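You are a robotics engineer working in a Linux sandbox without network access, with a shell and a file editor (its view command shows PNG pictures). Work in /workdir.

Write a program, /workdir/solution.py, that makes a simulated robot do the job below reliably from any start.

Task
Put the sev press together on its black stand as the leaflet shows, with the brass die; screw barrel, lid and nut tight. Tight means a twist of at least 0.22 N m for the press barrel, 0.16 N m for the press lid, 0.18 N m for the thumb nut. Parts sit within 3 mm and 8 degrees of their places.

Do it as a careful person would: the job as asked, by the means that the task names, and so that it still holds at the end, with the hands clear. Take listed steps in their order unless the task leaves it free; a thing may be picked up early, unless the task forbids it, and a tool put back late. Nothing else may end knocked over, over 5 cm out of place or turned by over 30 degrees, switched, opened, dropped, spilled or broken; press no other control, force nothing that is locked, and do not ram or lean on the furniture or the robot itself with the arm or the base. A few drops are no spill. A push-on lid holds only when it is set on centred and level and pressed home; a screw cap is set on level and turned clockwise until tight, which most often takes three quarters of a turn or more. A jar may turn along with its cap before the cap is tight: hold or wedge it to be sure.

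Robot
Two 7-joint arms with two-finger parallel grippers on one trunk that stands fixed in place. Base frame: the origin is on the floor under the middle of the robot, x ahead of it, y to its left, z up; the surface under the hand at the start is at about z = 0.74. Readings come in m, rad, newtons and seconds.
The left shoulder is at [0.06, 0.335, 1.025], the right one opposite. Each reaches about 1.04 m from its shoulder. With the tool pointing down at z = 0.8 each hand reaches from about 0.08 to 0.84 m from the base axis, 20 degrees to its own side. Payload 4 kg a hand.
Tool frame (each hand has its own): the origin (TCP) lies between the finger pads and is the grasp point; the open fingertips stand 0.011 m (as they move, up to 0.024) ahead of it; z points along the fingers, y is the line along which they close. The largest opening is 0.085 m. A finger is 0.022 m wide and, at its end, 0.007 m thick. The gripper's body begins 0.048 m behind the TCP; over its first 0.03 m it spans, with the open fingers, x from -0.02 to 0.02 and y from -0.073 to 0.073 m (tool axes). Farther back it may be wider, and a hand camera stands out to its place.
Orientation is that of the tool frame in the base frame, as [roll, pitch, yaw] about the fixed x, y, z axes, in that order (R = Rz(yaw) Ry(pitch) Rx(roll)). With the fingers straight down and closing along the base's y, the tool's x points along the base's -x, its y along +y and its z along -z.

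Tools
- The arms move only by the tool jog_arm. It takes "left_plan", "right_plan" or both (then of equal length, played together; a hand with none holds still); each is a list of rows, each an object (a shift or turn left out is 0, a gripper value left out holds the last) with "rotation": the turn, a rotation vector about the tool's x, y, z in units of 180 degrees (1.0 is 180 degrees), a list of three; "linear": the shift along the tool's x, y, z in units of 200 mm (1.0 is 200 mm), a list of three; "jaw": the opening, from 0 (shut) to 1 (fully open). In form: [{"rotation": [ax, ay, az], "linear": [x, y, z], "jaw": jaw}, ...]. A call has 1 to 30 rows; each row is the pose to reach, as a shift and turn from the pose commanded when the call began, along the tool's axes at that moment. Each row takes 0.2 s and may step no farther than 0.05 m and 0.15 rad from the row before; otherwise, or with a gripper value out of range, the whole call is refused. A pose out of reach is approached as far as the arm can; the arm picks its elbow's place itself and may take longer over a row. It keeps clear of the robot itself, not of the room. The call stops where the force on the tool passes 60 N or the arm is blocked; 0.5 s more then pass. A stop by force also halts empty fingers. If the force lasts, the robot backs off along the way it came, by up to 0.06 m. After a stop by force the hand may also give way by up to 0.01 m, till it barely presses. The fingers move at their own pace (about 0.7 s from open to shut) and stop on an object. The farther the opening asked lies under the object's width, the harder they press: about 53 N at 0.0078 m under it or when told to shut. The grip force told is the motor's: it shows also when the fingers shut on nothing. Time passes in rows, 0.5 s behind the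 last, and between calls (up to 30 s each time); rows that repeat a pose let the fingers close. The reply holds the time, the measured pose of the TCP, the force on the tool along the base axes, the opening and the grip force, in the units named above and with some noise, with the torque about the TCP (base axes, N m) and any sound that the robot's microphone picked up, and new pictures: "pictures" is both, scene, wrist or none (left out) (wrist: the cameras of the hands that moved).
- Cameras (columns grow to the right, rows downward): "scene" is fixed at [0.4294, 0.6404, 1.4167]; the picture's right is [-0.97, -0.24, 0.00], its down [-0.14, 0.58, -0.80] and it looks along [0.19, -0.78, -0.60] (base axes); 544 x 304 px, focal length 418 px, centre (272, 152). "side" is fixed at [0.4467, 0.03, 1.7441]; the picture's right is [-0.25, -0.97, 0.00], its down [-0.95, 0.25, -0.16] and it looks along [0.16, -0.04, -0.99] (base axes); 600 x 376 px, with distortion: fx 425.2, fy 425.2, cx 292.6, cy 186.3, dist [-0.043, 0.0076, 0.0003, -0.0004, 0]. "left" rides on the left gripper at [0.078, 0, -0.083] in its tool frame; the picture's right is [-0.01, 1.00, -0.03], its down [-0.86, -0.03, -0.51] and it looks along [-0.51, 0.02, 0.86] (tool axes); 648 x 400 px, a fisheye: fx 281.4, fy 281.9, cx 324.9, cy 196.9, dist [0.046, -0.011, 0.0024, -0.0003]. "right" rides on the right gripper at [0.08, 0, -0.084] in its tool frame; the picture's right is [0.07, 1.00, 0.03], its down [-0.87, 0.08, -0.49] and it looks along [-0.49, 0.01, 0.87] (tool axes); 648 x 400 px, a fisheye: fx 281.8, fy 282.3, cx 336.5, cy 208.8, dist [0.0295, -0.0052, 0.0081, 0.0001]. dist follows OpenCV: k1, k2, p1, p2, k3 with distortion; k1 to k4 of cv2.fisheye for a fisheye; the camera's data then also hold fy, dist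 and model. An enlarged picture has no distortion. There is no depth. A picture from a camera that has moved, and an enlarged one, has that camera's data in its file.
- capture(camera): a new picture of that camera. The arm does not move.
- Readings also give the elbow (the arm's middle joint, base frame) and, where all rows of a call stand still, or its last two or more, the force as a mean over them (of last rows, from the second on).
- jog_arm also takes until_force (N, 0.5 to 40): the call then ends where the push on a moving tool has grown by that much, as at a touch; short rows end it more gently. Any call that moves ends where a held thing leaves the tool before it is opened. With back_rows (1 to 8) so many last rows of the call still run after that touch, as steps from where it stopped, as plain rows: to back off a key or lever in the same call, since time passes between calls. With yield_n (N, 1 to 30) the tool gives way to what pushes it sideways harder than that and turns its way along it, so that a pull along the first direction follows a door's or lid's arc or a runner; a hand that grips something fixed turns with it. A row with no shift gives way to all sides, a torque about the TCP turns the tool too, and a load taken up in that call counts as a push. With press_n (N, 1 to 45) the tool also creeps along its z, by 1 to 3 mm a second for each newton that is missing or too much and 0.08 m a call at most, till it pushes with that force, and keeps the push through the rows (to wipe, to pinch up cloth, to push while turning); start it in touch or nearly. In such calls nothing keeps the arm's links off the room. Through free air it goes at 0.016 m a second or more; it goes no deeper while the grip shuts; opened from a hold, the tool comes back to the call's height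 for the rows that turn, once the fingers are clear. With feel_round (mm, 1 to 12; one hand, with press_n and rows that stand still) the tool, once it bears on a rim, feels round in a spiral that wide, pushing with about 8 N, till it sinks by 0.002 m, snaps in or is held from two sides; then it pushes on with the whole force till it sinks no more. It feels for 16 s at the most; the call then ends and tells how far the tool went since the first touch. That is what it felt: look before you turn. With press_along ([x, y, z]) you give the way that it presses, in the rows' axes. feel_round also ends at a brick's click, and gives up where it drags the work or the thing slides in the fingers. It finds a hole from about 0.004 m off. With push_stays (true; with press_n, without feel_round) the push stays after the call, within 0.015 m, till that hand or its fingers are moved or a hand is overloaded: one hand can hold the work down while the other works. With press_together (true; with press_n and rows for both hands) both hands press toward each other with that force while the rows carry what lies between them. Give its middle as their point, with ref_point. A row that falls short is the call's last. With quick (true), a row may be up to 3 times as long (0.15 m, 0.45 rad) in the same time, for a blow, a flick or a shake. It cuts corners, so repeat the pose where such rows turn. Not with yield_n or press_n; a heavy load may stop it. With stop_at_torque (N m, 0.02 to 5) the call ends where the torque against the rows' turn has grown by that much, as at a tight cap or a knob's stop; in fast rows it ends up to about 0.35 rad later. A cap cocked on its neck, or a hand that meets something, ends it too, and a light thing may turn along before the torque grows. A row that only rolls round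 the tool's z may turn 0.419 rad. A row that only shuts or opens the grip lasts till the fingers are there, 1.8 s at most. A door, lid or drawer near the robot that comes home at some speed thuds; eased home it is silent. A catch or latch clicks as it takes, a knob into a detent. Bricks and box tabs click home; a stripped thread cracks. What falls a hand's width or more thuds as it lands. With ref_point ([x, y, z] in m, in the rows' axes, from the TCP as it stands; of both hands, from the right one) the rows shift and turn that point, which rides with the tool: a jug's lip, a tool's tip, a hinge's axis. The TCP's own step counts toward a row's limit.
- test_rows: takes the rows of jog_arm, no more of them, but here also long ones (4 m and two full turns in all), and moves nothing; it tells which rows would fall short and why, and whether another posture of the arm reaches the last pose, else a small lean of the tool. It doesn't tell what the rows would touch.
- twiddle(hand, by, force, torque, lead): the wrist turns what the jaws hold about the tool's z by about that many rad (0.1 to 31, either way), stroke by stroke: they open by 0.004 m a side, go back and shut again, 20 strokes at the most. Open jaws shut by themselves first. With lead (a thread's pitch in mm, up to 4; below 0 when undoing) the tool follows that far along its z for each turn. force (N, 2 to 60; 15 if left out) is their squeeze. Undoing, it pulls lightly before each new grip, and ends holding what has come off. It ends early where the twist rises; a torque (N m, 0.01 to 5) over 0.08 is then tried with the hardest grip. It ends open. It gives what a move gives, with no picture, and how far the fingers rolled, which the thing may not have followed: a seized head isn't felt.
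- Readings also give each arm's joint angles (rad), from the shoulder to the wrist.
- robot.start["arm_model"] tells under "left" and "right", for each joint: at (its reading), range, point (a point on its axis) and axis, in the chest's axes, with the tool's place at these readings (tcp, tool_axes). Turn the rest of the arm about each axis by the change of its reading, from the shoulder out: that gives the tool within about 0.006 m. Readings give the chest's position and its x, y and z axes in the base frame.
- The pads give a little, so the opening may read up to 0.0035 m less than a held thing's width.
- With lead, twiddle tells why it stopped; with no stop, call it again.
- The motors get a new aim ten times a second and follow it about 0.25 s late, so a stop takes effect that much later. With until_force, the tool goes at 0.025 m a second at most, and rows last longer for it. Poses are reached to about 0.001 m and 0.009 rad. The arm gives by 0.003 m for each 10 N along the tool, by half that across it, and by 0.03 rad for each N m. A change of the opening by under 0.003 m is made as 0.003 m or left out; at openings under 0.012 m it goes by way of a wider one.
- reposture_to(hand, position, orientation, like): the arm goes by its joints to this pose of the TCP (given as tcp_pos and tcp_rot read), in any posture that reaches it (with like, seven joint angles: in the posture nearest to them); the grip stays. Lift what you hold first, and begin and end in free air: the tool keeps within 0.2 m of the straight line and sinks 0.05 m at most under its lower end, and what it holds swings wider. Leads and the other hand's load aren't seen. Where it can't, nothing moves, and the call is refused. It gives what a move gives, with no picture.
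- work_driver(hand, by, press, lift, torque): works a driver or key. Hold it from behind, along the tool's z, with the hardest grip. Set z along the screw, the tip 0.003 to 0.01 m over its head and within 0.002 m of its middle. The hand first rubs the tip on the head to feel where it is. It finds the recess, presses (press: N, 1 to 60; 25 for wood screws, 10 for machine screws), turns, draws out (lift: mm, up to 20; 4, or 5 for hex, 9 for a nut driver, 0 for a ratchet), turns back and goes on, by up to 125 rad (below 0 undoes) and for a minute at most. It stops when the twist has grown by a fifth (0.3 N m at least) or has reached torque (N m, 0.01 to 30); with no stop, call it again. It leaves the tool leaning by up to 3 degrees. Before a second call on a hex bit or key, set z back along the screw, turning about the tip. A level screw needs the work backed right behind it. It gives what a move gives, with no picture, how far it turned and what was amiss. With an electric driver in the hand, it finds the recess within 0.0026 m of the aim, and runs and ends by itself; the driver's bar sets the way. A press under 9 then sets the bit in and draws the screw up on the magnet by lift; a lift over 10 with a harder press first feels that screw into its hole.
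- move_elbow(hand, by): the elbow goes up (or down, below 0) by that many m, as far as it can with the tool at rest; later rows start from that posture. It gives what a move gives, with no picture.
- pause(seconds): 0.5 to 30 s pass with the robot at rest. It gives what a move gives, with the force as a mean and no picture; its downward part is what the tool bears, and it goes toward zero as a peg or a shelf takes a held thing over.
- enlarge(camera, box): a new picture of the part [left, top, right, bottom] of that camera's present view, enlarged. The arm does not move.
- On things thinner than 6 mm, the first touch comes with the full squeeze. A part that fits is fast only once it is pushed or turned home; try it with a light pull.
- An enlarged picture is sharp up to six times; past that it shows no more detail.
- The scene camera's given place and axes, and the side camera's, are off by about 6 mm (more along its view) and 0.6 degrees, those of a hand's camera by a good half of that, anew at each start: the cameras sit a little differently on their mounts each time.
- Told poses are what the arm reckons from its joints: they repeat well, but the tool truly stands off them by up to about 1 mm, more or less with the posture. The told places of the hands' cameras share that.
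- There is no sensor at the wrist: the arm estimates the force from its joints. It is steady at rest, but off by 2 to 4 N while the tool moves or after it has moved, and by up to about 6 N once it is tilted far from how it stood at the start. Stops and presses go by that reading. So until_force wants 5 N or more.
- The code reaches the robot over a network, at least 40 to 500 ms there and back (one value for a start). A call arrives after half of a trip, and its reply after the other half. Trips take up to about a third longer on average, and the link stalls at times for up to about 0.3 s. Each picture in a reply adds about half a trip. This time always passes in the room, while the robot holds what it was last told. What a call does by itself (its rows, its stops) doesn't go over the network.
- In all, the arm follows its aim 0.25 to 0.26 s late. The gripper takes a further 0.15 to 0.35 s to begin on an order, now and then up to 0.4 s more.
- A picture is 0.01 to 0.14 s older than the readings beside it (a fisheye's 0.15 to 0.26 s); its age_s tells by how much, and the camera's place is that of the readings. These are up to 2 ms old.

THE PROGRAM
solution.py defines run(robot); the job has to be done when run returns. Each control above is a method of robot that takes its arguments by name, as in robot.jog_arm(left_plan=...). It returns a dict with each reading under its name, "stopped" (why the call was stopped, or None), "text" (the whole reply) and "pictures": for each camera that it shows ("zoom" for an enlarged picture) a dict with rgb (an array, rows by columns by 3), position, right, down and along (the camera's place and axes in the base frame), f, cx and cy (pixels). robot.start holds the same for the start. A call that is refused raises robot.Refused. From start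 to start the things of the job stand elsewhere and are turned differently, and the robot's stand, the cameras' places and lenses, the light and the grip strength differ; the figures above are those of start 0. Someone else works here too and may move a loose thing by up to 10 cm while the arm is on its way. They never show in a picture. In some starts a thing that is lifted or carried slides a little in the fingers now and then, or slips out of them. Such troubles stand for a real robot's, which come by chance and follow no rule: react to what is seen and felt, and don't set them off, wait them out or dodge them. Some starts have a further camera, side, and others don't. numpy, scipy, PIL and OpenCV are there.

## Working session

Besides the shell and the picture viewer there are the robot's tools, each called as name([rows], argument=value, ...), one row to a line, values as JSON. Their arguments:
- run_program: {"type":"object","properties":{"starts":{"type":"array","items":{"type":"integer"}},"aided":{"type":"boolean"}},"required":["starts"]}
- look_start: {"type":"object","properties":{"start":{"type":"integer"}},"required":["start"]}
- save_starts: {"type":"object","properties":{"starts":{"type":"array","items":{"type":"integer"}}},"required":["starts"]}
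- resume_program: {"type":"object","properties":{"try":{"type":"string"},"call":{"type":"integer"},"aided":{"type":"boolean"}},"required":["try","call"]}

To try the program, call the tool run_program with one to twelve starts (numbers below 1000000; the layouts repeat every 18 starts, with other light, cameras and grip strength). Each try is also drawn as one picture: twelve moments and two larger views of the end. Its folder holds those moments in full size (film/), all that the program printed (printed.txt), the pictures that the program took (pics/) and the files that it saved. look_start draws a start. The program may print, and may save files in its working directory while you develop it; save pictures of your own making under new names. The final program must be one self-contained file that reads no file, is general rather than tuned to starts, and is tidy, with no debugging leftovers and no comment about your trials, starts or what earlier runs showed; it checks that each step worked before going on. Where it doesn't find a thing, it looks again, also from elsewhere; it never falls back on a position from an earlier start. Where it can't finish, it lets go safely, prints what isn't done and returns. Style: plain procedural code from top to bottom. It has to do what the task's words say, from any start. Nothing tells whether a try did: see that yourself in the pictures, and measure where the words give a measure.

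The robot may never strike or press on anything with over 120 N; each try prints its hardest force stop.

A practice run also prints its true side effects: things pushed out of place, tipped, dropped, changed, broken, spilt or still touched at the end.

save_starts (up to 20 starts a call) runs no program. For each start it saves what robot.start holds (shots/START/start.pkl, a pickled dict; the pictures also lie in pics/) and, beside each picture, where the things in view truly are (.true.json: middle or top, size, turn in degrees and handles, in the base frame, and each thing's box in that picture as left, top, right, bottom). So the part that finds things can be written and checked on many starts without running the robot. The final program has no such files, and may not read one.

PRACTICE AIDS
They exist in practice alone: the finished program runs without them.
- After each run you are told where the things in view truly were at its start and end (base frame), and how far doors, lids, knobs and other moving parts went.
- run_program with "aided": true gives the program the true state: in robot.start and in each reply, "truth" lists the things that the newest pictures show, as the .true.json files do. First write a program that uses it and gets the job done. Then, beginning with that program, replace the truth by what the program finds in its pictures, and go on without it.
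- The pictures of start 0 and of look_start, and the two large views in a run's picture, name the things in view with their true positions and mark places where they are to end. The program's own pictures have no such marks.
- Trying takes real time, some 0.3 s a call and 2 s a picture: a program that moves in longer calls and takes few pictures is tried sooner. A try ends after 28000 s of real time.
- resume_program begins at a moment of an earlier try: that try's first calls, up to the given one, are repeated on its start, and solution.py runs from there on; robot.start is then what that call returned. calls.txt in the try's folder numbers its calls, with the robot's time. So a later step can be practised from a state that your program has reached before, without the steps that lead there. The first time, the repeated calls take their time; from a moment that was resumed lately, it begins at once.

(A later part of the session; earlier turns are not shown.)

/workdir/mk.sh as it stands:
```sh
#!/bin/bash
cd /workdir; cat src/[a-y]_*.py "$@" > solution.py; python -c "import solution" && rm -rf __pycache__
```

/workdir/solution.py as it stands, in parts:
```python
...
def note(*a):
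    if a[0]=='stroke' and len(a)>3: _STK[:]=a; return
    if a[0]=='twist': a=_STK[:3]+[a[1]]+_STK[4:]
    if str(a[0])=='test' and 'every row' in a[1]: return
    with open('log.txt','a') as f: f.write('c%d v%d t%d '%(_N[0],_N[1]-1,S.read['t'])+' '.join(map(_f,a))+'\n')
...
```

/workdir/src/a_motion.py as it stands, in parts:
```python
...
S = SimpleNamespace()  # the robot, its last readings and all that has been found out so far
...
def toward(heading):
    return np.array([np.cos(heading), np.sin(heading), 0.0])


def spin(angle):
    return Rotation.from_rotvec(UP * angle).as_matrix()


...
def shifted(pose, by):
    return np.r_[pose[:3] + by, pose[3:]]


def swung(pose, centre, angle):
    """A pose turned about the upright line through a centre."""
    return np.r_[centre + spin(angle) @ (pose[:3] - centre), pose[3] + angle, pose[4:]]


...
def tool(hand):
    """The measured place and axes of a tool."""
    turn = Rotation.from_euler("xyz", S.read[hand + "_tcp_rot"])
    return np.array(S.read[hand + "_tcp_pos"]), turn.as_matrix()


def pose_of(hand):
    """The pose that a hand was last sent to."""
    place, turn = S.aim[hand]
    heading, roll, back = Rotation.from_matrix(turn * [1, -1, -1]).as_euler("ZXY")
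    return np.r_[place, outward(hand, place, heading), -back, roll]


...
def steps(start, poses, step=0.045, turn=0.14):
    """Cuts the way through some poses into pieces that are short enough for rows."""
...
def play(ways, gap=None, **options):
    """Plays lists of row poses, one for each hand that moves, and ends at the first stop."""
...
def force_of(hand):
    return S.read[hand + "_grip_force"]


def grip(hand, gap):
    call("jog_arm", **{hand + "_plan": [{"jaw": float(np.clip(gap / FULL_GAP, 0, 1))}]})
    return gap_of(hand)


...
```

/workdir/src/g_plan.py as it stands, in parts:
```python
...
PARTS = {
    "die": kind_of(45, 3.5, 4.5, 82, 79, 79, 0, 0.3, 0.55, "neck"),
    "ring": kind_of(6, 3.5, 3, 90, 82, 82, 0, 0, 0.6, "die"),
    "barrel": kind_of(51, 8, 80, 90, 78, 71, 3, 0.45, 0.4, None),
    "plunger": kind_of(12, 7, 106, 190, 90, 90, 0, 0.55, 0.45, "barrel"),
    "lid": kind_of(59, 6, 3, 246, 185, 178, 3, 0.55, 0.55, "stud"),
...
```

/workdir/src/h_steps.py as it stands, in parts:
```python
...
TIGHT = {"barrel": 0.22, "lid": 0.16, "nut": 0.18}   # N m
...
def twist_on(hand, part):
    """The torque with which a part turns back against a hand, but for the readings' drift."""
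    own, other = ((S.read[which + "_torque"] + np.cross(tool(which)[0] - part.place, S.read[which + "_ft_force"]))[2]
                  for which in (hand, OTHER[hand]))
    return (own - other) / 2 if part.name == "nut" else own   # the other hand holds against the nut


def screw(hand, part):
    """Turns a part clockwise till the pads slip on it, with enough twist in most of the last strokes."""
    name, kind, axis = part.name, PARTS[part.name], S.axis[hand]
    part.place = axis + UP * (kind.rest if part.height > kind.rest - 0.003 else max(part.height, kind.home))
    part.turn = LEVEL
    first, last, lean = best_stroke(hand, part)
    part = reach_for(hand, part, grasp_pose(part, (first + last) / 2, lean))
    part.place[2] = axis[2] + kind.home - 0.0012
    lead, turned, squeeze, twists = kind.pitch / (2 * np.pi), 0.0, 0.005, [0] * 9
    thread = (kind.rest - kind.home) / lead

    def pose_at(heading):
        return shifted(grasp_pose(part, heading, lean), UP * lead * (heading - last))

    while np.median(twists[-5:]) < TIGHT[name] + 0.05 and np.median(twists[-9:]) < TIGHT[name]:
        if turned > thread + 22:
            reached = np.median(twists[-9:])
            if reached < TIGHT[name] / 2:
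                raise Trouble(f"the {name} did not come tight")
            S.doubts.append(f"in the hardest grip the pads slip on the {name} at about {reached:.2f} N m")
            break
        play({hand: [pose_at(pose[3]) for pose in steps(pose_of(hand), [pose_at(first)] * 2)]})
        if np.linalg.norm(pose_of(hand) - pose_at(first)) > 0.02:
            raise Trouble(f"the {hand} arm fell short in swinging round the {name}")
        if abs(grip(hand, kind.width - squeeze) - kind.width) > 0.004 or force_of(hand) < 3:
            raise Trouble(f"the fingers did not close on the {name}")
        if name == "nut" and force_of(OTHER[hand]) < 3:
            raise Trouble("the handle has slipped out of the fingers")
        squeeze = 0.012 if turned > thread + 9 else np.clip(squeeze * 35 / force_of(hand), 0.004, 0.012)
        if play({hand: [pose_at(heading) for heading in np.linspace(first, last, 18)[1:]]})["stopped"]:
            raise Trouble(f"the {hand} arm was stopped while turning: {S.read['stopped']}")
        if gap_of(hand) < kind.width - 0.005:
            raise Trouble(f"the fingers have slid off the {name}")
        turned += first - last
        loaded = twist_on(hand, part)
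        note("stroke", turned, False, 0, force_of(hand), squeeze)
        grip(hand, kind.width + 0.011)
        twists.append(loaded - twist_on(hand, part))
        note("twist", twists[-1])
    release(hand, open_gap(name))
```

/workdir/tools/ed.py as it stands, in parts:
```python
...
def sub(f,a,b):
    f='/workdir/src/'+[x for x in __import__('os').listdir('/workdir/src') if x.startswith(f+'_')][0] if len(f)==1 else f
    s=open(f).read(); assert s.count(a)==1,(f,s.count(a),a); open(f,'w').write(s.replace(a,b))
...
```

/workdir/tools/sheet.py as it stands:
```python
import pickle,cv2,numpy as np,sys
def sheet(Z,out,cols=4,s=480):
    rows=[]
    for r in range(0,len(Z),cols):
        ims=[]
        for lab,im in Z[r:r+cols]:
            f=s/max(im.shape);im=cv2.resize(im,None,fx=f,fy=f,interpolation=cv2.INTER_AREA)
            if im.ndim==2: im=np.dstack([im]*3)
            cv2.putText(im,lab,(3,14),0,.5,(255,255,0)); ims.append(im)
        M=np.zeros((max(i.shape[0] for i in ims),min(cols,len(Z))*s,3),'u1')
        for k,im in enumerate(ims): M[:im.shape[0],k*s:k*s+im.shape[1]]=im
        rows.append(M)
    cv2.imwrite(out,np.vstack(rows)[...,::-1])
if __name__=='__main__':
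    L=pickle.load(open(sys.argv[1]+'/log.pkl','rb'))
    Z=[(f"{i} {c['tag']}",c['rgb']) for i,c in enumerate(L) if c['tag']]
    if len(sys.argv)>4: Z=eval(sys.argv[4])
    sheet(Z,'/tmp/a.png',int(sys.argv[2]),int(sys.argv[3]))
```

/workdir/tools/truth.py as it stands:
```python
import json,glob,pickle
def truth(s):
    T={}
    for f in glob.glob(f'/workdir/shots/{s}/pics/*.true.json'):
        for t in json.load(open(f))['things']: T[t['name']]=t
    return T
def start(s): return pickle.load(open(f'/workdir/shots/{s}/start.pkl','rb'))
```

```bash
cd /workdir && ls exp tools; cat tools/dev.py | head -40; grep -il "crack" runs/*/log.txt runs/*/printed.txt | head; grep -h ">>" runs/044_*/log.txt | sed 's/^c[0-9]* v[0-9-]* t[0-9]* *//' | sed 's/[0-9.]\+/N/g' | cut -c1-110 | sort | uniq -c | sort -rn | head -20; cat tools/mv.py
```

```text
exp:
askew.py
base.py
drop.py
e1.py
e2.py
e3.py
e4.py
e5.py
e6.py
e7.py
e8.py
e9.py
log.py
nut.py
s1.py
s2.py
s3.py
tip.py
vis.py

tools:
barrel.py
cal.pkl
dev.py
ed.py
final.py
lg.sh
mont.py
mv.py
parts.pkl
pics.py
res.py
sheet.py
show.py
stands.pkl
sum.sh
truth.py
tw.sh
tw2.sh
twists.py
import sys,pickle,glob,time; sys.path.insert(0,'/workdir/tools')
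from truth import *
from sheet import sheet
for f in sorted(glob.glob('/workdir/src/[a-y]_*.py')): exec(compile(open(f).read(),f,'exec'))
np.set_printoptions(precision=2,suppress=True,linewidth=200)
S.mount={h:np.zeros(6) for h in HANDS}
S.shoulder={h:np.array([.06,SIDE[h]*.33,1.025]) for h in HANDS}
def colimg(c): return np.clip(128*np.exp(np.dstack([c[...,0]+(2*c[...,1]+c[...,2])/3,c[...,0]+(c[...,2]-c[...,1])/3,c[...,0]-(c[...,1]+2*c[...,2])/3])),0,255).astype('u1')
def V(c): return make_view(c.get('hand') or c['cam'],c,c['tool'],c.get('gap',.085))
def draw(v,name,place,turn,im=None,col=(0,255,0)):
    im=(v.rgb**.7*5.3).clip(0,255).astype('u1') if im is None else im
    for q in outline_in(v,name,place,turn)[1]: cv2.circle(im,tuple(np.round(q*16).astype(int).tolist()),20,col,-1,cv2.LINE_AA,4)
    return im
I3=np.eye(3)
def note(*a): pass
NM={'fine sev die':'die','sealing ring':'ring','press barrel':'barrel','press plunger':'plunger','press lid':'lid','rubber buffer':'buffer','press handle':'handle','steel washer':'washer','thumb nut':'nut'}
MN={v:k for k,v in NM.items()}
def load_survey(s):
    D=pickle.load(open('/workdir/tools/cal.pkl','rb'))
    L=pickle.load(open(glob.glob(f'/workdir/runs/01[89]_start{s}/log.pkl')[0],'rb'))
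    S.table=truth(s)['press lid']['foot_top_z'][0]
    for h in HANDS: S.mount[h]=D[s,h][0] if (s,h) in D else np.zeros(6)
    vs=[V(c) for c in L if c.get('tag','survey')=='survey'][:8]
    for v in vs: mark_table(v)
    try: C=pickle.load(open('/tmp/stands2.pkl','rb'))
    except Exception: C={}
    if s not in C: C[s]=find_stand(vs); pickle.dump(C,open('/tmp/stands2.pkl','wb'))
    S.stand,S.long_side=C[s]; S.handle=S.long_side; S.heights=carve(vs)
    return vs
ALL=list(range(18))+[20,21,22,23]
def load_views(run):
    L=[]
    with open(f'/workdir/runs/{run}/views.pkl','rb') as f:
        while True:
            try: L.append(pickle.load(f))
            except EOFError: return L
def W(c,mount=None):
    c=dict(c); c['rgb']=cv2.imdecode(c['rgb'],1); S.mount[c['hand']]=c['mount'] if mount is None else mount
    return V(c)
def pic(v): return (v.rgb**.7*5.3).clip(0,255).astype('u1')
      2 >> ['left hand out of reach, approached as far as the arm can: row N (row N: joint N at its end (N is at the s
      1 >> ['stopped in row N (right hand): the held thing left the tool; the commanded pose is now the measured one']
      1 >> ['stopped in row N (left hand): the held thing left the tool; the commanded pose is now the measured one']
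      1 >> ['heard: thud', 'stopped in row N (right hand): the held thing left the tool; the commanded pose is now the
      1 >> ["left hand out of reach, approached as far as the arm can: row N (row N: the arm can't take that pose from
import pickle,sys,numpy as np
from scipy.spatial.transform import Rotation as Ro
np.set_printoptions(precision=3,suppress=True,linewidth=200)
run,h=sys.argv[1:3]; want=set()
for a in sys.argv[3:]: want|=set(range(*map(int,a.split(':')))) if ':' in a else {int(a)}
with open(f'/workdir/runs/{run}/moves.pkl','rb') as f:
    while True:
        try: n,name,k,b,aim,r=pickle.load(f)
        except EOFError: break
        if n in want and name!='test_rows':
            e=Ro.from_matrix(Ro.from_euler('xyz',r[h+'_tcp_rot']).as_matrix()*[1,-1,-1]).as_euler('ZXY')
            print(n,name[:3],''.join(x[0]+str(len(k[x])) for x in k if x.endswith('plan')),r[h+'_tcp_pos'],np.array([e[0],-e[2],e[1]]),r[h+'_finger_gap'],r[h+'_grip_force'],r[h+'_ft_force'])
```

```bash
cd /workdir && cat tools/res.py; cat > /tmp/mv2.py <<'EOF'
import pickle,sys,numpy as np
from scipy.spatial.transform import Rotation as Ro
np.set_printoptions(precision=2,suppress=True,linewidth=200)
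run,h=sys.argv[1:3]; a,b=map(int,sys.argv[3].split(':'))
with open(f'/workdir/runs/{run}/moves.pkl','rb') as f:
    while True:
        try: n,name,k,_,aim,r=pickle.load(f)
        except EOFError: break
        if a<=n<b and name=='jog_arm':
            print(n,len(k.get(h+'_plan',[])),(np.array(r[h+'_tcp_pos'])-aim[h][0])*1000,r[h+'_finger_gap'],r[h+'_grip_force'],r[h+'_ft_force'],r[h+'_torque'],np.array(r[h+'_joint angles']) if len(k.get(h+'_plan',[]))==17 else '')
EOF
python /tmp/mv2.py 044_start225 left 370:404
```

```text
"""python tools/res.py RUN PART body.py  -> builds solution.py that restores the state saved at PART and runs body()"""
import sys,pickle,base64,subprocess
run,part,body=sys.argv[1:4]
with open(f'/workdir/runs/{run}/state.pkl','rb') as f:
    while True:
        n,c,st=pickle.load(f)
        if n==part: break
if 'arms' not in st:
    s0=pickle.load(open('/workdir/shots/2/start.pkl','rb')); import numpy as np
    st.update(arms=s0['arm_model'],chest=np.array(s0['chest position']),walls=np.array([st['middle']-.6,.8]))
st.setdefault('nut',st['stand'])
open('/tmp/res.py','w').write(f'''
_ST=pickle.loads(__import__('base64').b64decode({base64.b64encode(pickle.dumps(st))!r}))
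def _run(robot):
    S.robot,S.read=robot,robot.start
    S.wide,S.lying,S.holds={{}},{{}},{{}}
    S.hemmed,S.doubts,S.missed=[],[],[]
    S.tried,S.mishaps,S.decoys=[],0,{{n:[] for n in PARTS}}
    vars(S).update(_ST)
    r=call('jog_arm',left_plan=[{{}}],right_plan=[{{}}],pictures='wrist')
    _N[0]={sys.argv[4] if len(sys.argv)>4 else c}+1
    if {len(sys.argv)>4}: S.aim={{h:tool(h) for h in HANDS}}
    S.table_tone={{}}
    for h in HANDS: mark_table(wide_view(h,r))
    S.heights=np.zeros(GRID.shape[:2]); map_room(S.built)
    body()
def rest_of_job(disturbed=False):
    try:
        assemble(disturbed)
    except (Lost,Trouble) as e: print('LOST',e)
    let_go()
'''+(open(body).read() if body!='-' else 'body=rest_of_job\n'))
subprocess.run(['/workdir/mk.sh','exp/log.py','/tmp/res.py'])
print('state at call',c)
370 1 [ 1.02  0.47 -0.25] 0.0584 37.7 [1.2, -0.1, -0.9] [0.04, -0.13, -0.02] 
371 17 [ 3.02  4.67 -1.45] 0.058 36.0 [-2.1, -1.8, 0.5] [-0.29, -0.38, 0.16] [-0.07  0.92 -0.67  1.05  0.08  1.05  1.09]
372 1 [ 0.83  1.32 -0.6 ] 0.0705 0.1 [-2.3, 1.6, -1.2] [-0.37, -0.31, 0.08] 
373 16 [-1.57 -4.48  0.5 ] 0.0705 0.1 [0.5, 0.8, -2.5] [0.11, -0.13, 0.05] 
374 1 [ 0.82  0.07 -0.45] 0.0584 38.6 [1.3, 0.7, -2.3] [0.06, -0.18, 0.05] 
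375 17 [ 2.82  4.17 -1.35] 0.058 35.8 [-3.3, -3.6, 0.0] [-0.31, -0.4, 0.11] [-0.07  0.92 -0.67  1.05  0.08  1.05  1.09]
376 1 [ 0.63 -0.58 -0.5 ] 0.0705 0.9 [-2.9, 0.8, -0.1] [-0.27, -0.31, 0.16] 
377 16 [-2.07 -4.38  0.3 ] 0.0705 0.0 [1.0, 0.9, -1.7] [0.23, 0.03, 0.16] 
378 1 [ 0.42 -0.13 -0.15] 0.0584 30.5 [2.2, -0.4, -1.9] [0.11, -0.2, 0.05] 
379 17 [ 2.52  5.27 -1.25] 0.058 27.6 [-3.0, -2.2, -1.1] [-0.33, -0.24, 0.5] [-0.07  0.92 -0.67  1.06  0.08  1.04  1.08]
380 1 [ 0.83  1.52 -0.2 ] 0.0705 0.0 [-2.5, -0.4, 0.0] [-0.18, -0.25, 0.08] 
381 16 [-1.77 -4.38  0.3 ] 0.0705 0.1 [-0.5, 1.6, -1.4] [-0.04, -0.12, 0.08] 
382 1 [ 0.62  0.17 -0.75] 0.058 35.9 [-0.1, 0.8, -1.2] [-0.14, -0.22, -0.01] 
383 17 [ 2.62  6.17 -0.55] 0.058 37.5 [-4.7, 2.3, 2.2] [-0.54, -0.24, 0.01] [-0.08  0.92 -0.67  1.06  0.08  1.05  1.09]
384 1 [ 1.33  1.12 -0.7 ] 0.0705 0.0 [-1.0, 1.0, 1.0] [-0.33, -0.06, 0.03] 
385 16 [-2.07 -4.08  0.1 ] 0.0705 0.0 [0.7, 2.1, -1.6] [-0.01, 0.09, 0.11] 
386 1 [ 0.52  0.07 -0.05] 0.0584 38.2 [1.6, 0.6, -1.1] [-0.16, -0.03, -0.01] 
387 17 [ 2.52  6.57 -0.75] 0.0584 36.8 [-3.0, 0.3, 1.1] [-0.26, -0.25, -0.02] [-0.08  0.92 -0.67  1.06  0.08  1.04  1.1 ]
388 1 [1.23 1.42 0.1 ] 0.0705 0.0 [-2.7, 1.1, -0.5] [-0.31, -0.42, 0.18] 
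389 16 [-1.47 -4.48  0.5 ] 0.0709 0.0 [0.6, 1.3, -2.0] [0.1, -0.01, -0.04] 
390 1 [ 0.72  0.07 -0.25] 0.0584 38.7 [0.2, -0.5, -1.5] [-0.07, -0.07, -0.11] 
391 17 [ 2.32  6.67 -1.15] 0.0584 37.1 [-4.6, 0.6, 0.1] [-0.2, -0.38, 0.13] [-0.08  0.92 -0.67  1.06  0.08  1.05  1.09]
392 1 [ 0.73  0.72 -0.4 ] 0.0709 0.0 [-2.3, 1.0, -0.5] [-0.43, -0.25, 0.15] 
393 16 [-1.07 -3.18  0.3 ] 0.0709 0.1 [0.8, 0.4, -2.3] [0.19, 0.07, 0.03] 
394 1 [1.32 0.77 0.35] 0.0584 30.1 [1.9, 0.6, -1.5] [-0.12, 0.0, -0.12] 
395 17 [ 2.42  6.97 -0.45] 0.0584 28.7 [-5.2, 1.2, 1.2] [-0.44, -0.27, 0.2] [-0.08  0.92 -0.67  1.06  0.08  1.04  1.09]
396 1 [ 0.83  0.72 -0.2 ] 0.0699 0.1 [-2.8, 1.4, -0.2] [-0.44, -0.17, 0.21] 
397 16 [-1.47 -3.28  0.8 ] 0.0699 0.0 [-0.1, 1.5, -1.1] [0.02, 0.11, 0.06] 
398 1 [1.02 0.77 0.35] 0.0584 37.6 [1.0, -0.5, -1.6] [0.05, -0.12, 0.02] 
399 17 [ 2.32  7.07 -0.75] 0.0584 35.7 [-5.0, 1.5, 1.2] [-0.48, -0.22, 0.13] [-0.07  0.92 -0.66  1.06  0.08  1.05  1.09]
400 1 [ 0.53  0.92 -0.4 ] 0.0709 0.1 [-2.4, 1.3, 0.9] [-0.35, -0.16, 0.03] 
401 16 [-1.37 -3.98  0.6 ] 0.0709 0.0 [0.8, 1.1, -1.3] [-0.01, 0.16, 0.01] 
402 1 [ 0.52 -0.13 -0.15] 0.0584 89.7 [0.3, -1.7, -1.1] [0.02, 0.07, 0.09] 
403 17 [  4.72 -13.33  13.65] 0.0501 18.2 [7.0, -22.4, 12.5] [-0.96, -0.4, 0.25] [-0.07  0.91 -0.68  1.05  0.06  1.02  1.09]
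```

```bash
cd /workdir && cat > tools/mkshort.py <<'EOF'
import pickle,sys,numpy as np,base64,subprocess
from scipy.spatial.transform import Rotation as Ro
cases=[('044_start225','left','lid',384),('044_start216','left','barrel',216),('044_start216','left','nut',800),('044_start225','left','nut',750),('044_start215','left','nut',700),('044_start213','left','lid',366)]
T={}
for run,h,name,c in cases:
    M={}
    with open(f'/workdir/runs/{run}/moves.pkl','rb') as f:
        while True:
            try: n,nm,k,_,aim,r=pickle.load(f); M[n]=(k,aim,r)
            except EOFError: break
    n=min((n for n in M if len(M[n][0].get(h+'_plan',[]))==17 and M[n][2].get(h+'_grip_force',0)>5),key=lambda n:abs(n+1-c))
    (p0,R0),(p1,R1)=M[n-1][1][h],M[n][1][h]
    D=R1@R0.T; cen=np.linalg.solve(np.eye(2)-D[:2,:2],(p1-D@p0)[:2]); span=-Ro.from_matrix(D).as_rotvec()[2]
    with open(f'/workdir/runs/{run}/state.pkl','rb') as f: st=pickle.load(f)[2]
    T[M[n+1][2]['t']]=(h,name,np.r_[cen,0],span,M[n+1][1],st)
    print(run,name,'call',n+1,'t',M[n+1][2]['t'],cen,span)
open('/tmp/short.py','w').write(f'''
_T=pickle.loads(__import__('base64').b64decode({base64.b64encode(pickle.dumps(T))!r}))
def _run(robot):
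    hand,name,cen,span,aim,st=_T[min(_T,key=lambda t:abs(t-robot.start['t']))]
    S.robot,S.read=robot,robot.start; vars(S).update(st); S.aim=dict(aim); S.holds={{}}
    body(hand,name,cen,span)
'''+open(sys.argv[1]).read())
subprocess.run(['/workdir/mk.sh','exp/log.py','/tmp/short.py'])
EOF
cat > exp/short.py <<'EOF'
def body(hand,name,cen,span):
    kind=PARTS[name]; end=pose_of(hand); part=SimpleNamespace(name=name,place=cen); st=SimpleNamespace(squeeze=.005)
    def at(a): return swung(end,cen,a)
    def stroke(angles,force=35,off=0):
        o=lambda a: shifted(at(a),toward(at(a)[3])*off)
        play({hand:[o(p[3]-end[3]) for p in steps(pose_of(hand),[at(angles[0])]*2)]})
        grip(hand,kind.width-st.squeeze); st.squeeze=np.clip(st.squeeze*force/max(force_of(hand),3),.004,.012)
        play({hand:[o(a) for a in angles[1:]]})
        a=twist_on(hand,part); F=force_of(hand); e=spin(-pose_of(hand)[3])@(tool(hand)[0]-S.aim[hand][0])*1000
        lag=Rotation.from_matrix(tool(hand)[1]@S.aim[hand][1].T).as_rotvec()[2]
        grip(hand,kind.width+.011)
        return '%.2f(F%d x%.0f y%.0f l%.0f)'%(a-twist_on(hand,part),F,e[0],e[1],lag*1000)
    L=np.linspace
    for tag,angles,off in (('short end',L(.3,0,4),0),('short mid',L(.3,0,4)+span/2,0),('short first',L(0,-.3,4)+span,0),('short slow',L(.3,0,12),0),('half end',L(.8,0,8),0),('half first',L(0,-.8,8)+span,0),
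        ('long',L(span,0,18),0),('long tail',np.r_[L(span,.25,17),L(.25,0,10)[1:]],0),('long slow',L(span,0,31),0),('long +4',L(span,0,18),.004),('long -4',L(span,0,18),-.004),('short end',L(.3,0,4),0)):
        print(tag,*[stroke(angles,35,off) for _ in range(4)])
EOF
python tools/mkshort.py exp/short.py; grep -n -E "^ *(38[2-6])" runs/044_start225/calls.txt | cut -c1-140
```

```text
044_start225 lid call 384 t 905.2 [-0.11980332 -0.        ] -0.0
044_start216 barrel call 216 t 453.5 [ 1.01885423 -0.13411602] -0.0
044_start216 nut call 798 t 1523.7 [0.75043989 0.00873313] -0.0
044_start225 nut call 751 t 1720.6 [0.66888887 0.04004818] -0.0
044_start215 nut call 701 t 1412.5 [1.03195867 0.34546547] -0.0
044_start213 lid call 364 t 861.1 [ 0.48616517 -0.05768788] -0.0
382:382 899.2 s jog_arm
383:383 903.6 s jog_arm
384:384 905.2 s jog_arm
385:385 909.5 s jog_arm
386:386 911.0 s jog_arm
```

```bash
cd /workdir && sed -i 's/M\[n-1\]\[1\]\[h\],M\[n\]\[1\]\[h\]/M[n][1][h],M[n+1][1][h]/' tools/mkshort.py && python tools/mkshort.py exp/short.py
```

```text
044_start225 lid call 384 t 905.2 [0.67523084 0.05625059] 2.0000000000000013
044_start216 barrel call 216 t 453.5 [ 0.69124187 -0.05987753] 2.0000000000000018
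044_start216 nut call 798 t 1523.7 [ 0.6914498  -0.05838296] 1.0000000000000007
044_start225 nut call 751 t 1720.6 [0.67570577 0.05692016] 1.6000000000000014
044_start215 nut call 701 t 1412.5 [0.66036404 0.132242  ] 1.8000000000000016
044_start213 lid call 364 t 861.1 [ 0.67302165 -0.01637343] 2.000000000000002
```

resume_program(try="044_start225", call=384, aided=true)

```text
start 225: the program ran to its end; ended at 1356 s after 192 calls; force stops 0; side effects: none; picture: runs/045_start225/film.png
truly, at the start (base frame, m): fine sev die middle [0.535, 0.027, 0.741], turned -29.0 degrees; sealing ring middle [0.551, 0.105, 0.739], turned -134.0 degrees; press plunger middle [0.531, -0.228, 0.813], turned -27.0 degrees; rubber buffer middle [0.604, -0.125, 0.742], turned -72.0 degrees; press handle middle [0.698, -0.271, 0.744], turned 147.0 degrees; steel washer middle [0.487, -0.363, 0.75], turned 140.0 degrees; press barrel middle [0.75, 0.258, 0.764], turned 66.0 degrees; press lid middle [0.782, 0.118, 0.744], turned 161.0 degrees; thumb nut middle [0.627, 0.181, 0.741], turned 124.0 degrees; star die middle [0.557, 0.255, 0.741], turned -87.0 degrees; ribbon die middle [0.615, 0.343, 0.741], turned -106.0 degrees; wide spacer middle [0.549, 0.462, 0.747], turned -138.0 degrees; washer rest middle [0.491, -0.363, 0.742], turned -61.0 degrees; narrow spacer middle [0.651, 0.443, 0.741], turned -103.0 degrees; knurled nut middle [0.72, 0.461, 0.741], turned -127.0 degrees
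truly, at the end (base frame, m): fine sev die middle [0.675, 0.056, 0.82], turned -35.0 degrees; sealing ring middle [0.675, 0.056, 0.821], turned -122.0 degrees; press plunger middle [0.676, 0.057, 0.903], turned -54.0 degrees; rubber buffer middle [0.604, -0.125, 0.742], turned -72.0 degrees; press handle middle [0.698, -0.271, 0.744], turned 147.0 degrees; steel washer middle [0.487, -0.363, 0.75], turned 140.0 degrees; press barrel middle [0.676, 0.056, 0.865], turned -86.0 degrees; press lid middle [0.676, 0.056, 0.922], turned -10.0 degrees; thumb nut middle [0.627, 0.181, 0.741], turned 124.0 degrees; sev press leaflet middle [0.93, 0.01, 0.868], turned -95.0 degrees; star die middle [0.557, 0.255, 0.741], turned -87.0 degrees; washer rest middle [0.491, -0.363, 0.742], turned -61.0 degrees; ribbon die middle [0.615, 0.343, 0.741], turned -106.0 degrees; narrow spacer middle [0.651, 0.443, 0.741], turned -103.0 degrees; knurled nut middle [0.72, 0.461, 0.741], turned -127.0 degrees
short end -0.12(F34 x-2 y0 l1) 0.04(F36 x-1 y0 l-3) -0.13(F28 x-0 y0 l0) -0.03(F42 x-1 y0 l-5)
short mid 0.48(F32 x1 y0 l15) 0.81(F35 x0 y0 l20) 0.75(F36 x0 y0 l18) 0.57(F28 x1 y0 l16)
short first 0.38(F36 x5 y-0 l11) 0.52(F36 x5 y-0 l18) 0.51(F41 x5 y0 l18) 0.55(F37 x5 y-0 l18)
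short slow 0.15(F37 x-1 y1 l0) 0.09(F36 x-1 y1 l4) 0.14(F36 x-1 y0 l2) 0.08(F35 x-1 y0 l-2)
half end -0.11(F43 x-1 y0 l-0) 0.15(F28 x-1 y0 l-2) 0.21(F43 x-1 y0 l1) 0.14(F28 x-0 y0 l0)
half first 0.22(F44 x1 y-0 l8) 0.11(F29 x-0 y0 l2) 0.21(F43 x1 y0 l8) 0.06(F29 x0 y-0 l6)
long 0.07(F42 x-2 y0 l-2) 0.03(F28 x-2 y0 l-3) 0.10(F36 x-2 y0 l5) 0.11(F36 x-2 y1 l2)
long tail 0.30(F36 x-2 y0 l1) 0.08(F34 x-2 y0 l6) -0.04(F34 x-2 y0 l5) 0.29(F33 x-2 y0 l7)
long slow 0.14(F34 x-2 y0 l5) 0.19(F34 x-2 y0 l4) 0.12(F35 x-2 y0 l8) 0.15(F34 x-3 y0 l10)
long +4 -0.16(F34 x-3 y0 l2) 0.10(F36 x-3 y0 l4) 0.25(F34 x-3 y0 l3) 0.14(F34 x-2 y0 l3)
long -4 0.20(F34 x-2 y0 l5) 0.16(F34 x-2 y0 l3) 0.26(F33 x-2 y1 l-1) 0.02(F33 x-3 y1 l3)
short end 0.22(F37 x-2 y0 l5) 0.18(F36 x-2 y0 l8) 0.29(F44 x-2 y1 l6) 0.28(F40 x-2 y0 l4)
```

```bash
cd /workdir && cat > exp/short.py <<'EOF'
def body(hand,name,cen,span):
    kind=PARTS[name]; end=pose_of(hand); part=SimpleNamespace(name=name,place=cen); st=SimpleNamespace(squeeze=.008)
    def at(a): return swung(end,cen,a)
    def stroke(angles,force=35):
        play({hand:[at(p[3]-end[3]) for p in steps(pose_of(hand),[at(angles[0])]*2)]})
        grip(hand,kind.width-st.squeeze); st.squeeze=np.clip(st.squeeze*force/max(force_of(hand),3),.004,.012)
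        play({hand:[at(a) for a in angles[1:]]})
        a=twist_on(hand,part); F=force_of(hand)
        lag=Rotation.from_matrix(tool(hand)[1]@S.aim[hand][1].T).as_rotvec()[2]
        grip(hand,kind.width+.011)
        return '%.2f(F%d l%.0f)'%(a-twist_on(hand,part),F,lag*1000)
    for e in np.arange(0,.71,.05):
        print('%.2f'%e,*[stroke(np.linspace(span,e,18)) for _ in range(3)])
EOF
python tools/mkshort.py exp/short.py >/dev/null
```

```text
(no output)
```

resume_program(try="044_start216", call=798, aided=true)

```text
start 216: the program ran to its end; ended at 1902 s after 180 calls; force stops 0; side effects: sp handle is still touched; picture: runs/046_start216/film.png
truly, at the start (base frame, m): fine sev die middle [0.563, 0.061, 0.745], turned -4.0 degrees; sealing ring middle [0.779, -0.19, 0.744], turned 43.0 degrees; press plunger middle [0.579, -0.04, 0.818], turned 28.0 degrees; rubber buffer middle [0.504, -0.127, 0.747], turned -121.0 degrees; press handle middle [0.676, -0.208, 0.749], turned 25.0 degrees; steel washer middle [0.813, 0.059, 0.755], turned -102.0 degrees; press barrel middle [0.744, 0.163, 0.769], turned 156.0 degrees; press lid middle [0.581, -0.195, 0.749], turned -12.0 degrees; thumb nut middle [0.64, 0.054, 0.746], turned -4.0 degrees; ribbon die middle [0.591, 0.273, 0.745], turned -54.0 degrees; star die middle [0.581, 0.133, 0.745], turned -91.0 degrees; wide spacer middle [0.633, 0.376, 0.752], turned -109.0 degrees; narrow spacer middle [0.691, 0.331, 0.746], turned -97.0 degrees; end collar middle [0.609, 0.456, 0.744], turned -82.0 degrees; knurled nut middle [0.772, 0.292, 0.746], turned -68.0 degrees; narrow spacer middle [0.718, 0.413, 0.746], turned -86.0 degrees
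truly, at the end (base frame, m): fine sev die middle [0.692, -0.059, 0.824], turned -42.0 degrees; sealing ring middle [0.693, -0.06, 0.826], turned 33.0 degrees; press plunger middle [0.692, -0.06, 0.908], turned 74.0 degrees; rubber buffer middle [0.692, -0.06, 0.943], turned -105.0 degrees; press handle middle [0.692, -0.06, 0.964], turned 83.0 degrees; steel washer middle [0.691, -0.06, 0.974], turned -112.0 degrees; press barrel middle [0.692, -0.06, 0.87], turned -81.0 degrees; press lid middle [0.692, -0.06, 0.927], turned 171.0 degrees; thumb nut middle [0.691, -0.06, 0.981], turned 39.0 degrees; sev press leaflet middle [0.952, -0.072, 0.873], turned -97.0 degrees; washer rest middle [0.81, 0.062, 0.747], turned -116.0 degrees; star die middle [0.581, 0.133, 0.745], turned -91.0 degrees; ribbon die middle [0.591, 0.273, 0.745], turned -54.0 degrees; knurled nut middle [0.772, 0.292, 0.746], turned -68.0 degrees
0.00 0.28(F28 l10) 0.13(F38 l2) 0.17(F29 l0)
0.05 0.17(F49 l5) 0.15(F30 l2) 0.11(F38 l6)
0.10 0.22(F41 l8) 0.15(F30 l2) 0.25(F39 l6)
0.15 0.07(F36 l4) 0.27(F39 l7) 0.42(F41 l8)
0.20 0.34(F30 l10) 0.39(F38 l10) 0.26(F31 l12)
0.25 0.44(F42 l13) 0.26(F39 l13) 0.35(F29 l11)
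0.30 0.23(F42 l7) 0.26(F26 l4) 0.16(F29 l7)
0.35 0.03(F29 l-1) 0.02(F27 l-2) 0.03(F38 l-0)
0.40 0.10(F36 l3) 0.12(F29 l3) 0.08(F29 l-1)
0.45 0.13(F30 l2) 0.11(F31 l4) 0.17(F29 l6)
0.50 0.37(F44 l9) 0.26(F29 l9) 0.27(F38 l12)
0.55 0.30(F30 l6) 0.23(F31 l8) 0.26(F29 l10)
0.60 0.38(F37 l15) 0.27(F30 l7) 0.39(F30 l7)
0.65 0.25(F28 l10) 0.48(F36 l16) 0.31(F31 l9)
0.70 0.30(F29 l8) 0.15(F28 l9) 0.24(F29 l9)
```

```bash
cd /workdir && cp -r src /tmp/src_044 && cat > /tmp/e.py <<'EOF'
exec(open('/workdir/tools/ed.py').read())
sub('h','''    lead, turned, squeeze, twists = kind.pitch / (2 * np.pi), 0.0, 0.005, [0] * 9
''','''    lead, turned, short, squeeze, twists = kind.pitch / (2 * np.pi), 0.0, 0.0, 0.005, [0] * 9
''')
sub('h','''        squeeze = 0.012 if turned > thread + 9 else np.clip(squeeze * 35 / force_of(hand), 0.004, 0.012)
        if play({hand: [pose_at(heading) for heading in np.linspace(first, last, 18)[1:]]})["stopped"]:
''','''        force = 35 + 5 * max(turned - thread - 9, 0)
        squeeze = np.clip(squeeze * force / force_of(hand), 0.004, 0.012)
        if play({hand: [pose_at(heading) for heading in np.linspace(first, last + short, 18)[1:]]})["stopped"]:
''')
sub('h','''        turned += first - last
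''','''        turned += first - last - short
''')
sub('h','''        note("twist", twists[-1])
''','''        note("twist", twists[-1])
        if twists[-1] < TIGHT[name] + 0.05:   # the twist rises and falls as the pads ride over the rim's flats
            short = (short + 0.15) % 0.39
''')
sub('h','''f"in the hardest grip the pads slip on the {name} at about {reached:.2f} N m"''','''f"the pads slip on the {name} at about {reached:.2f} N m"''')
EOF
python /tmp/e.py && sed -n '/^def screw/,$p' src/h_steps.py && python tools/final.py && wc -l solution.py
```

```text
def screw(hand, part):
    """Turns a part clockwise till the pads slip on it, with enough twist in most of the last strokes."""
    name, kind, axis = part.name, PARTS[part.name], S.axis[hand]
    part.place = axis + UP * (kind.rest if part.height > kind.rest - 0.003 else max(part.height, kind.home))
    part.turn = LEVEL
    first, last, lean = best_stroke(hand, part)
    part = reach_for(hand, part, grasp_pose(part, (first + last) / 2, lean))
    part.place[2] = axis[2] + kind.home - 0.0012
    lead, turned, short, squeeze, twists = kind.pitch / (2 * np.pi), 0.0, 0.0, 0.005, [0] * 9
    thread = (kind.rest - kind.home) / lead

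    def pose_at(heading):
        return shifted(grasp_pose(part, heading, lean), UP * lead * (heading - last))

    while np.median(twists[-5:]) < TIGHT[name] + 0.05 and np.median(twists[-9:]) < TIGHT[name]:
        if turned > thread + 22:
            reached = np.median(twists[-9:])
            if reached < TIGHT[name] / 2:
                raise Trouble(f"the {name} did not come tight")
            S.doubts.append(f"the pads slip on the {name} at about {reached:.2f} N m")
            break
        play({hand: [pose_at(pose[3]) for pose in steps(pose_of(hand), [pose_at(first)] * 2)]})
        if np.linalg.norm(pose_of(hand) - pose_at(first)) > 0.02:
            raise Trouble(f"the {hand} arm fell short in swinging round the {name}")
        if abs(grip(hand, kind.width - squeeze) - kind.width) > 0.004 or force_of(hand) < 3:
            raise Trouble(f"the fingers did not close on the {name}")
        if name == "nut" and force_of(OTHER[hand]) < 3:
            raise Trouble("the handle has slipped out of the fingers")
        force = 35 + 5 * max(turned - thread - 9, 0)
        squeeze = np.clip(squeeze * force / force_of(hand), 0.004, 0.012)
        if play({hand: [pose_at(heading) for heading in np.linspace(first, last + short, 18)[1:]]})["stopped"]:
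            raise Trouble(f"the {hand} arm was stopped while turning: {S.read['stopped']}")
        if gap_of(hand) < kind.width - 0.005:
            raise Trouble(f"the fingers have slid off the {name}")
        turned += first - last - short
        loaded = twist_on(hand, part)
        note("stroke", turned, False, 0, force_of(hand), squeeze)
        grip(hand, kind.width + 0.011)
        twists.append(loaded - twist_on(hand, part))
        note("twist", twists[-1])
        if twists[-1] < TIGHT[name] + 0.05:   # the twist rises and falls as the pads ride over the rim's flats
            short = (short + 0.15) % 0.39
    release(hand, open_gap(name))
attrs never read set()
lines 2011 longest 120 over 130: 0 over 120: 0
2011 solution.py
```

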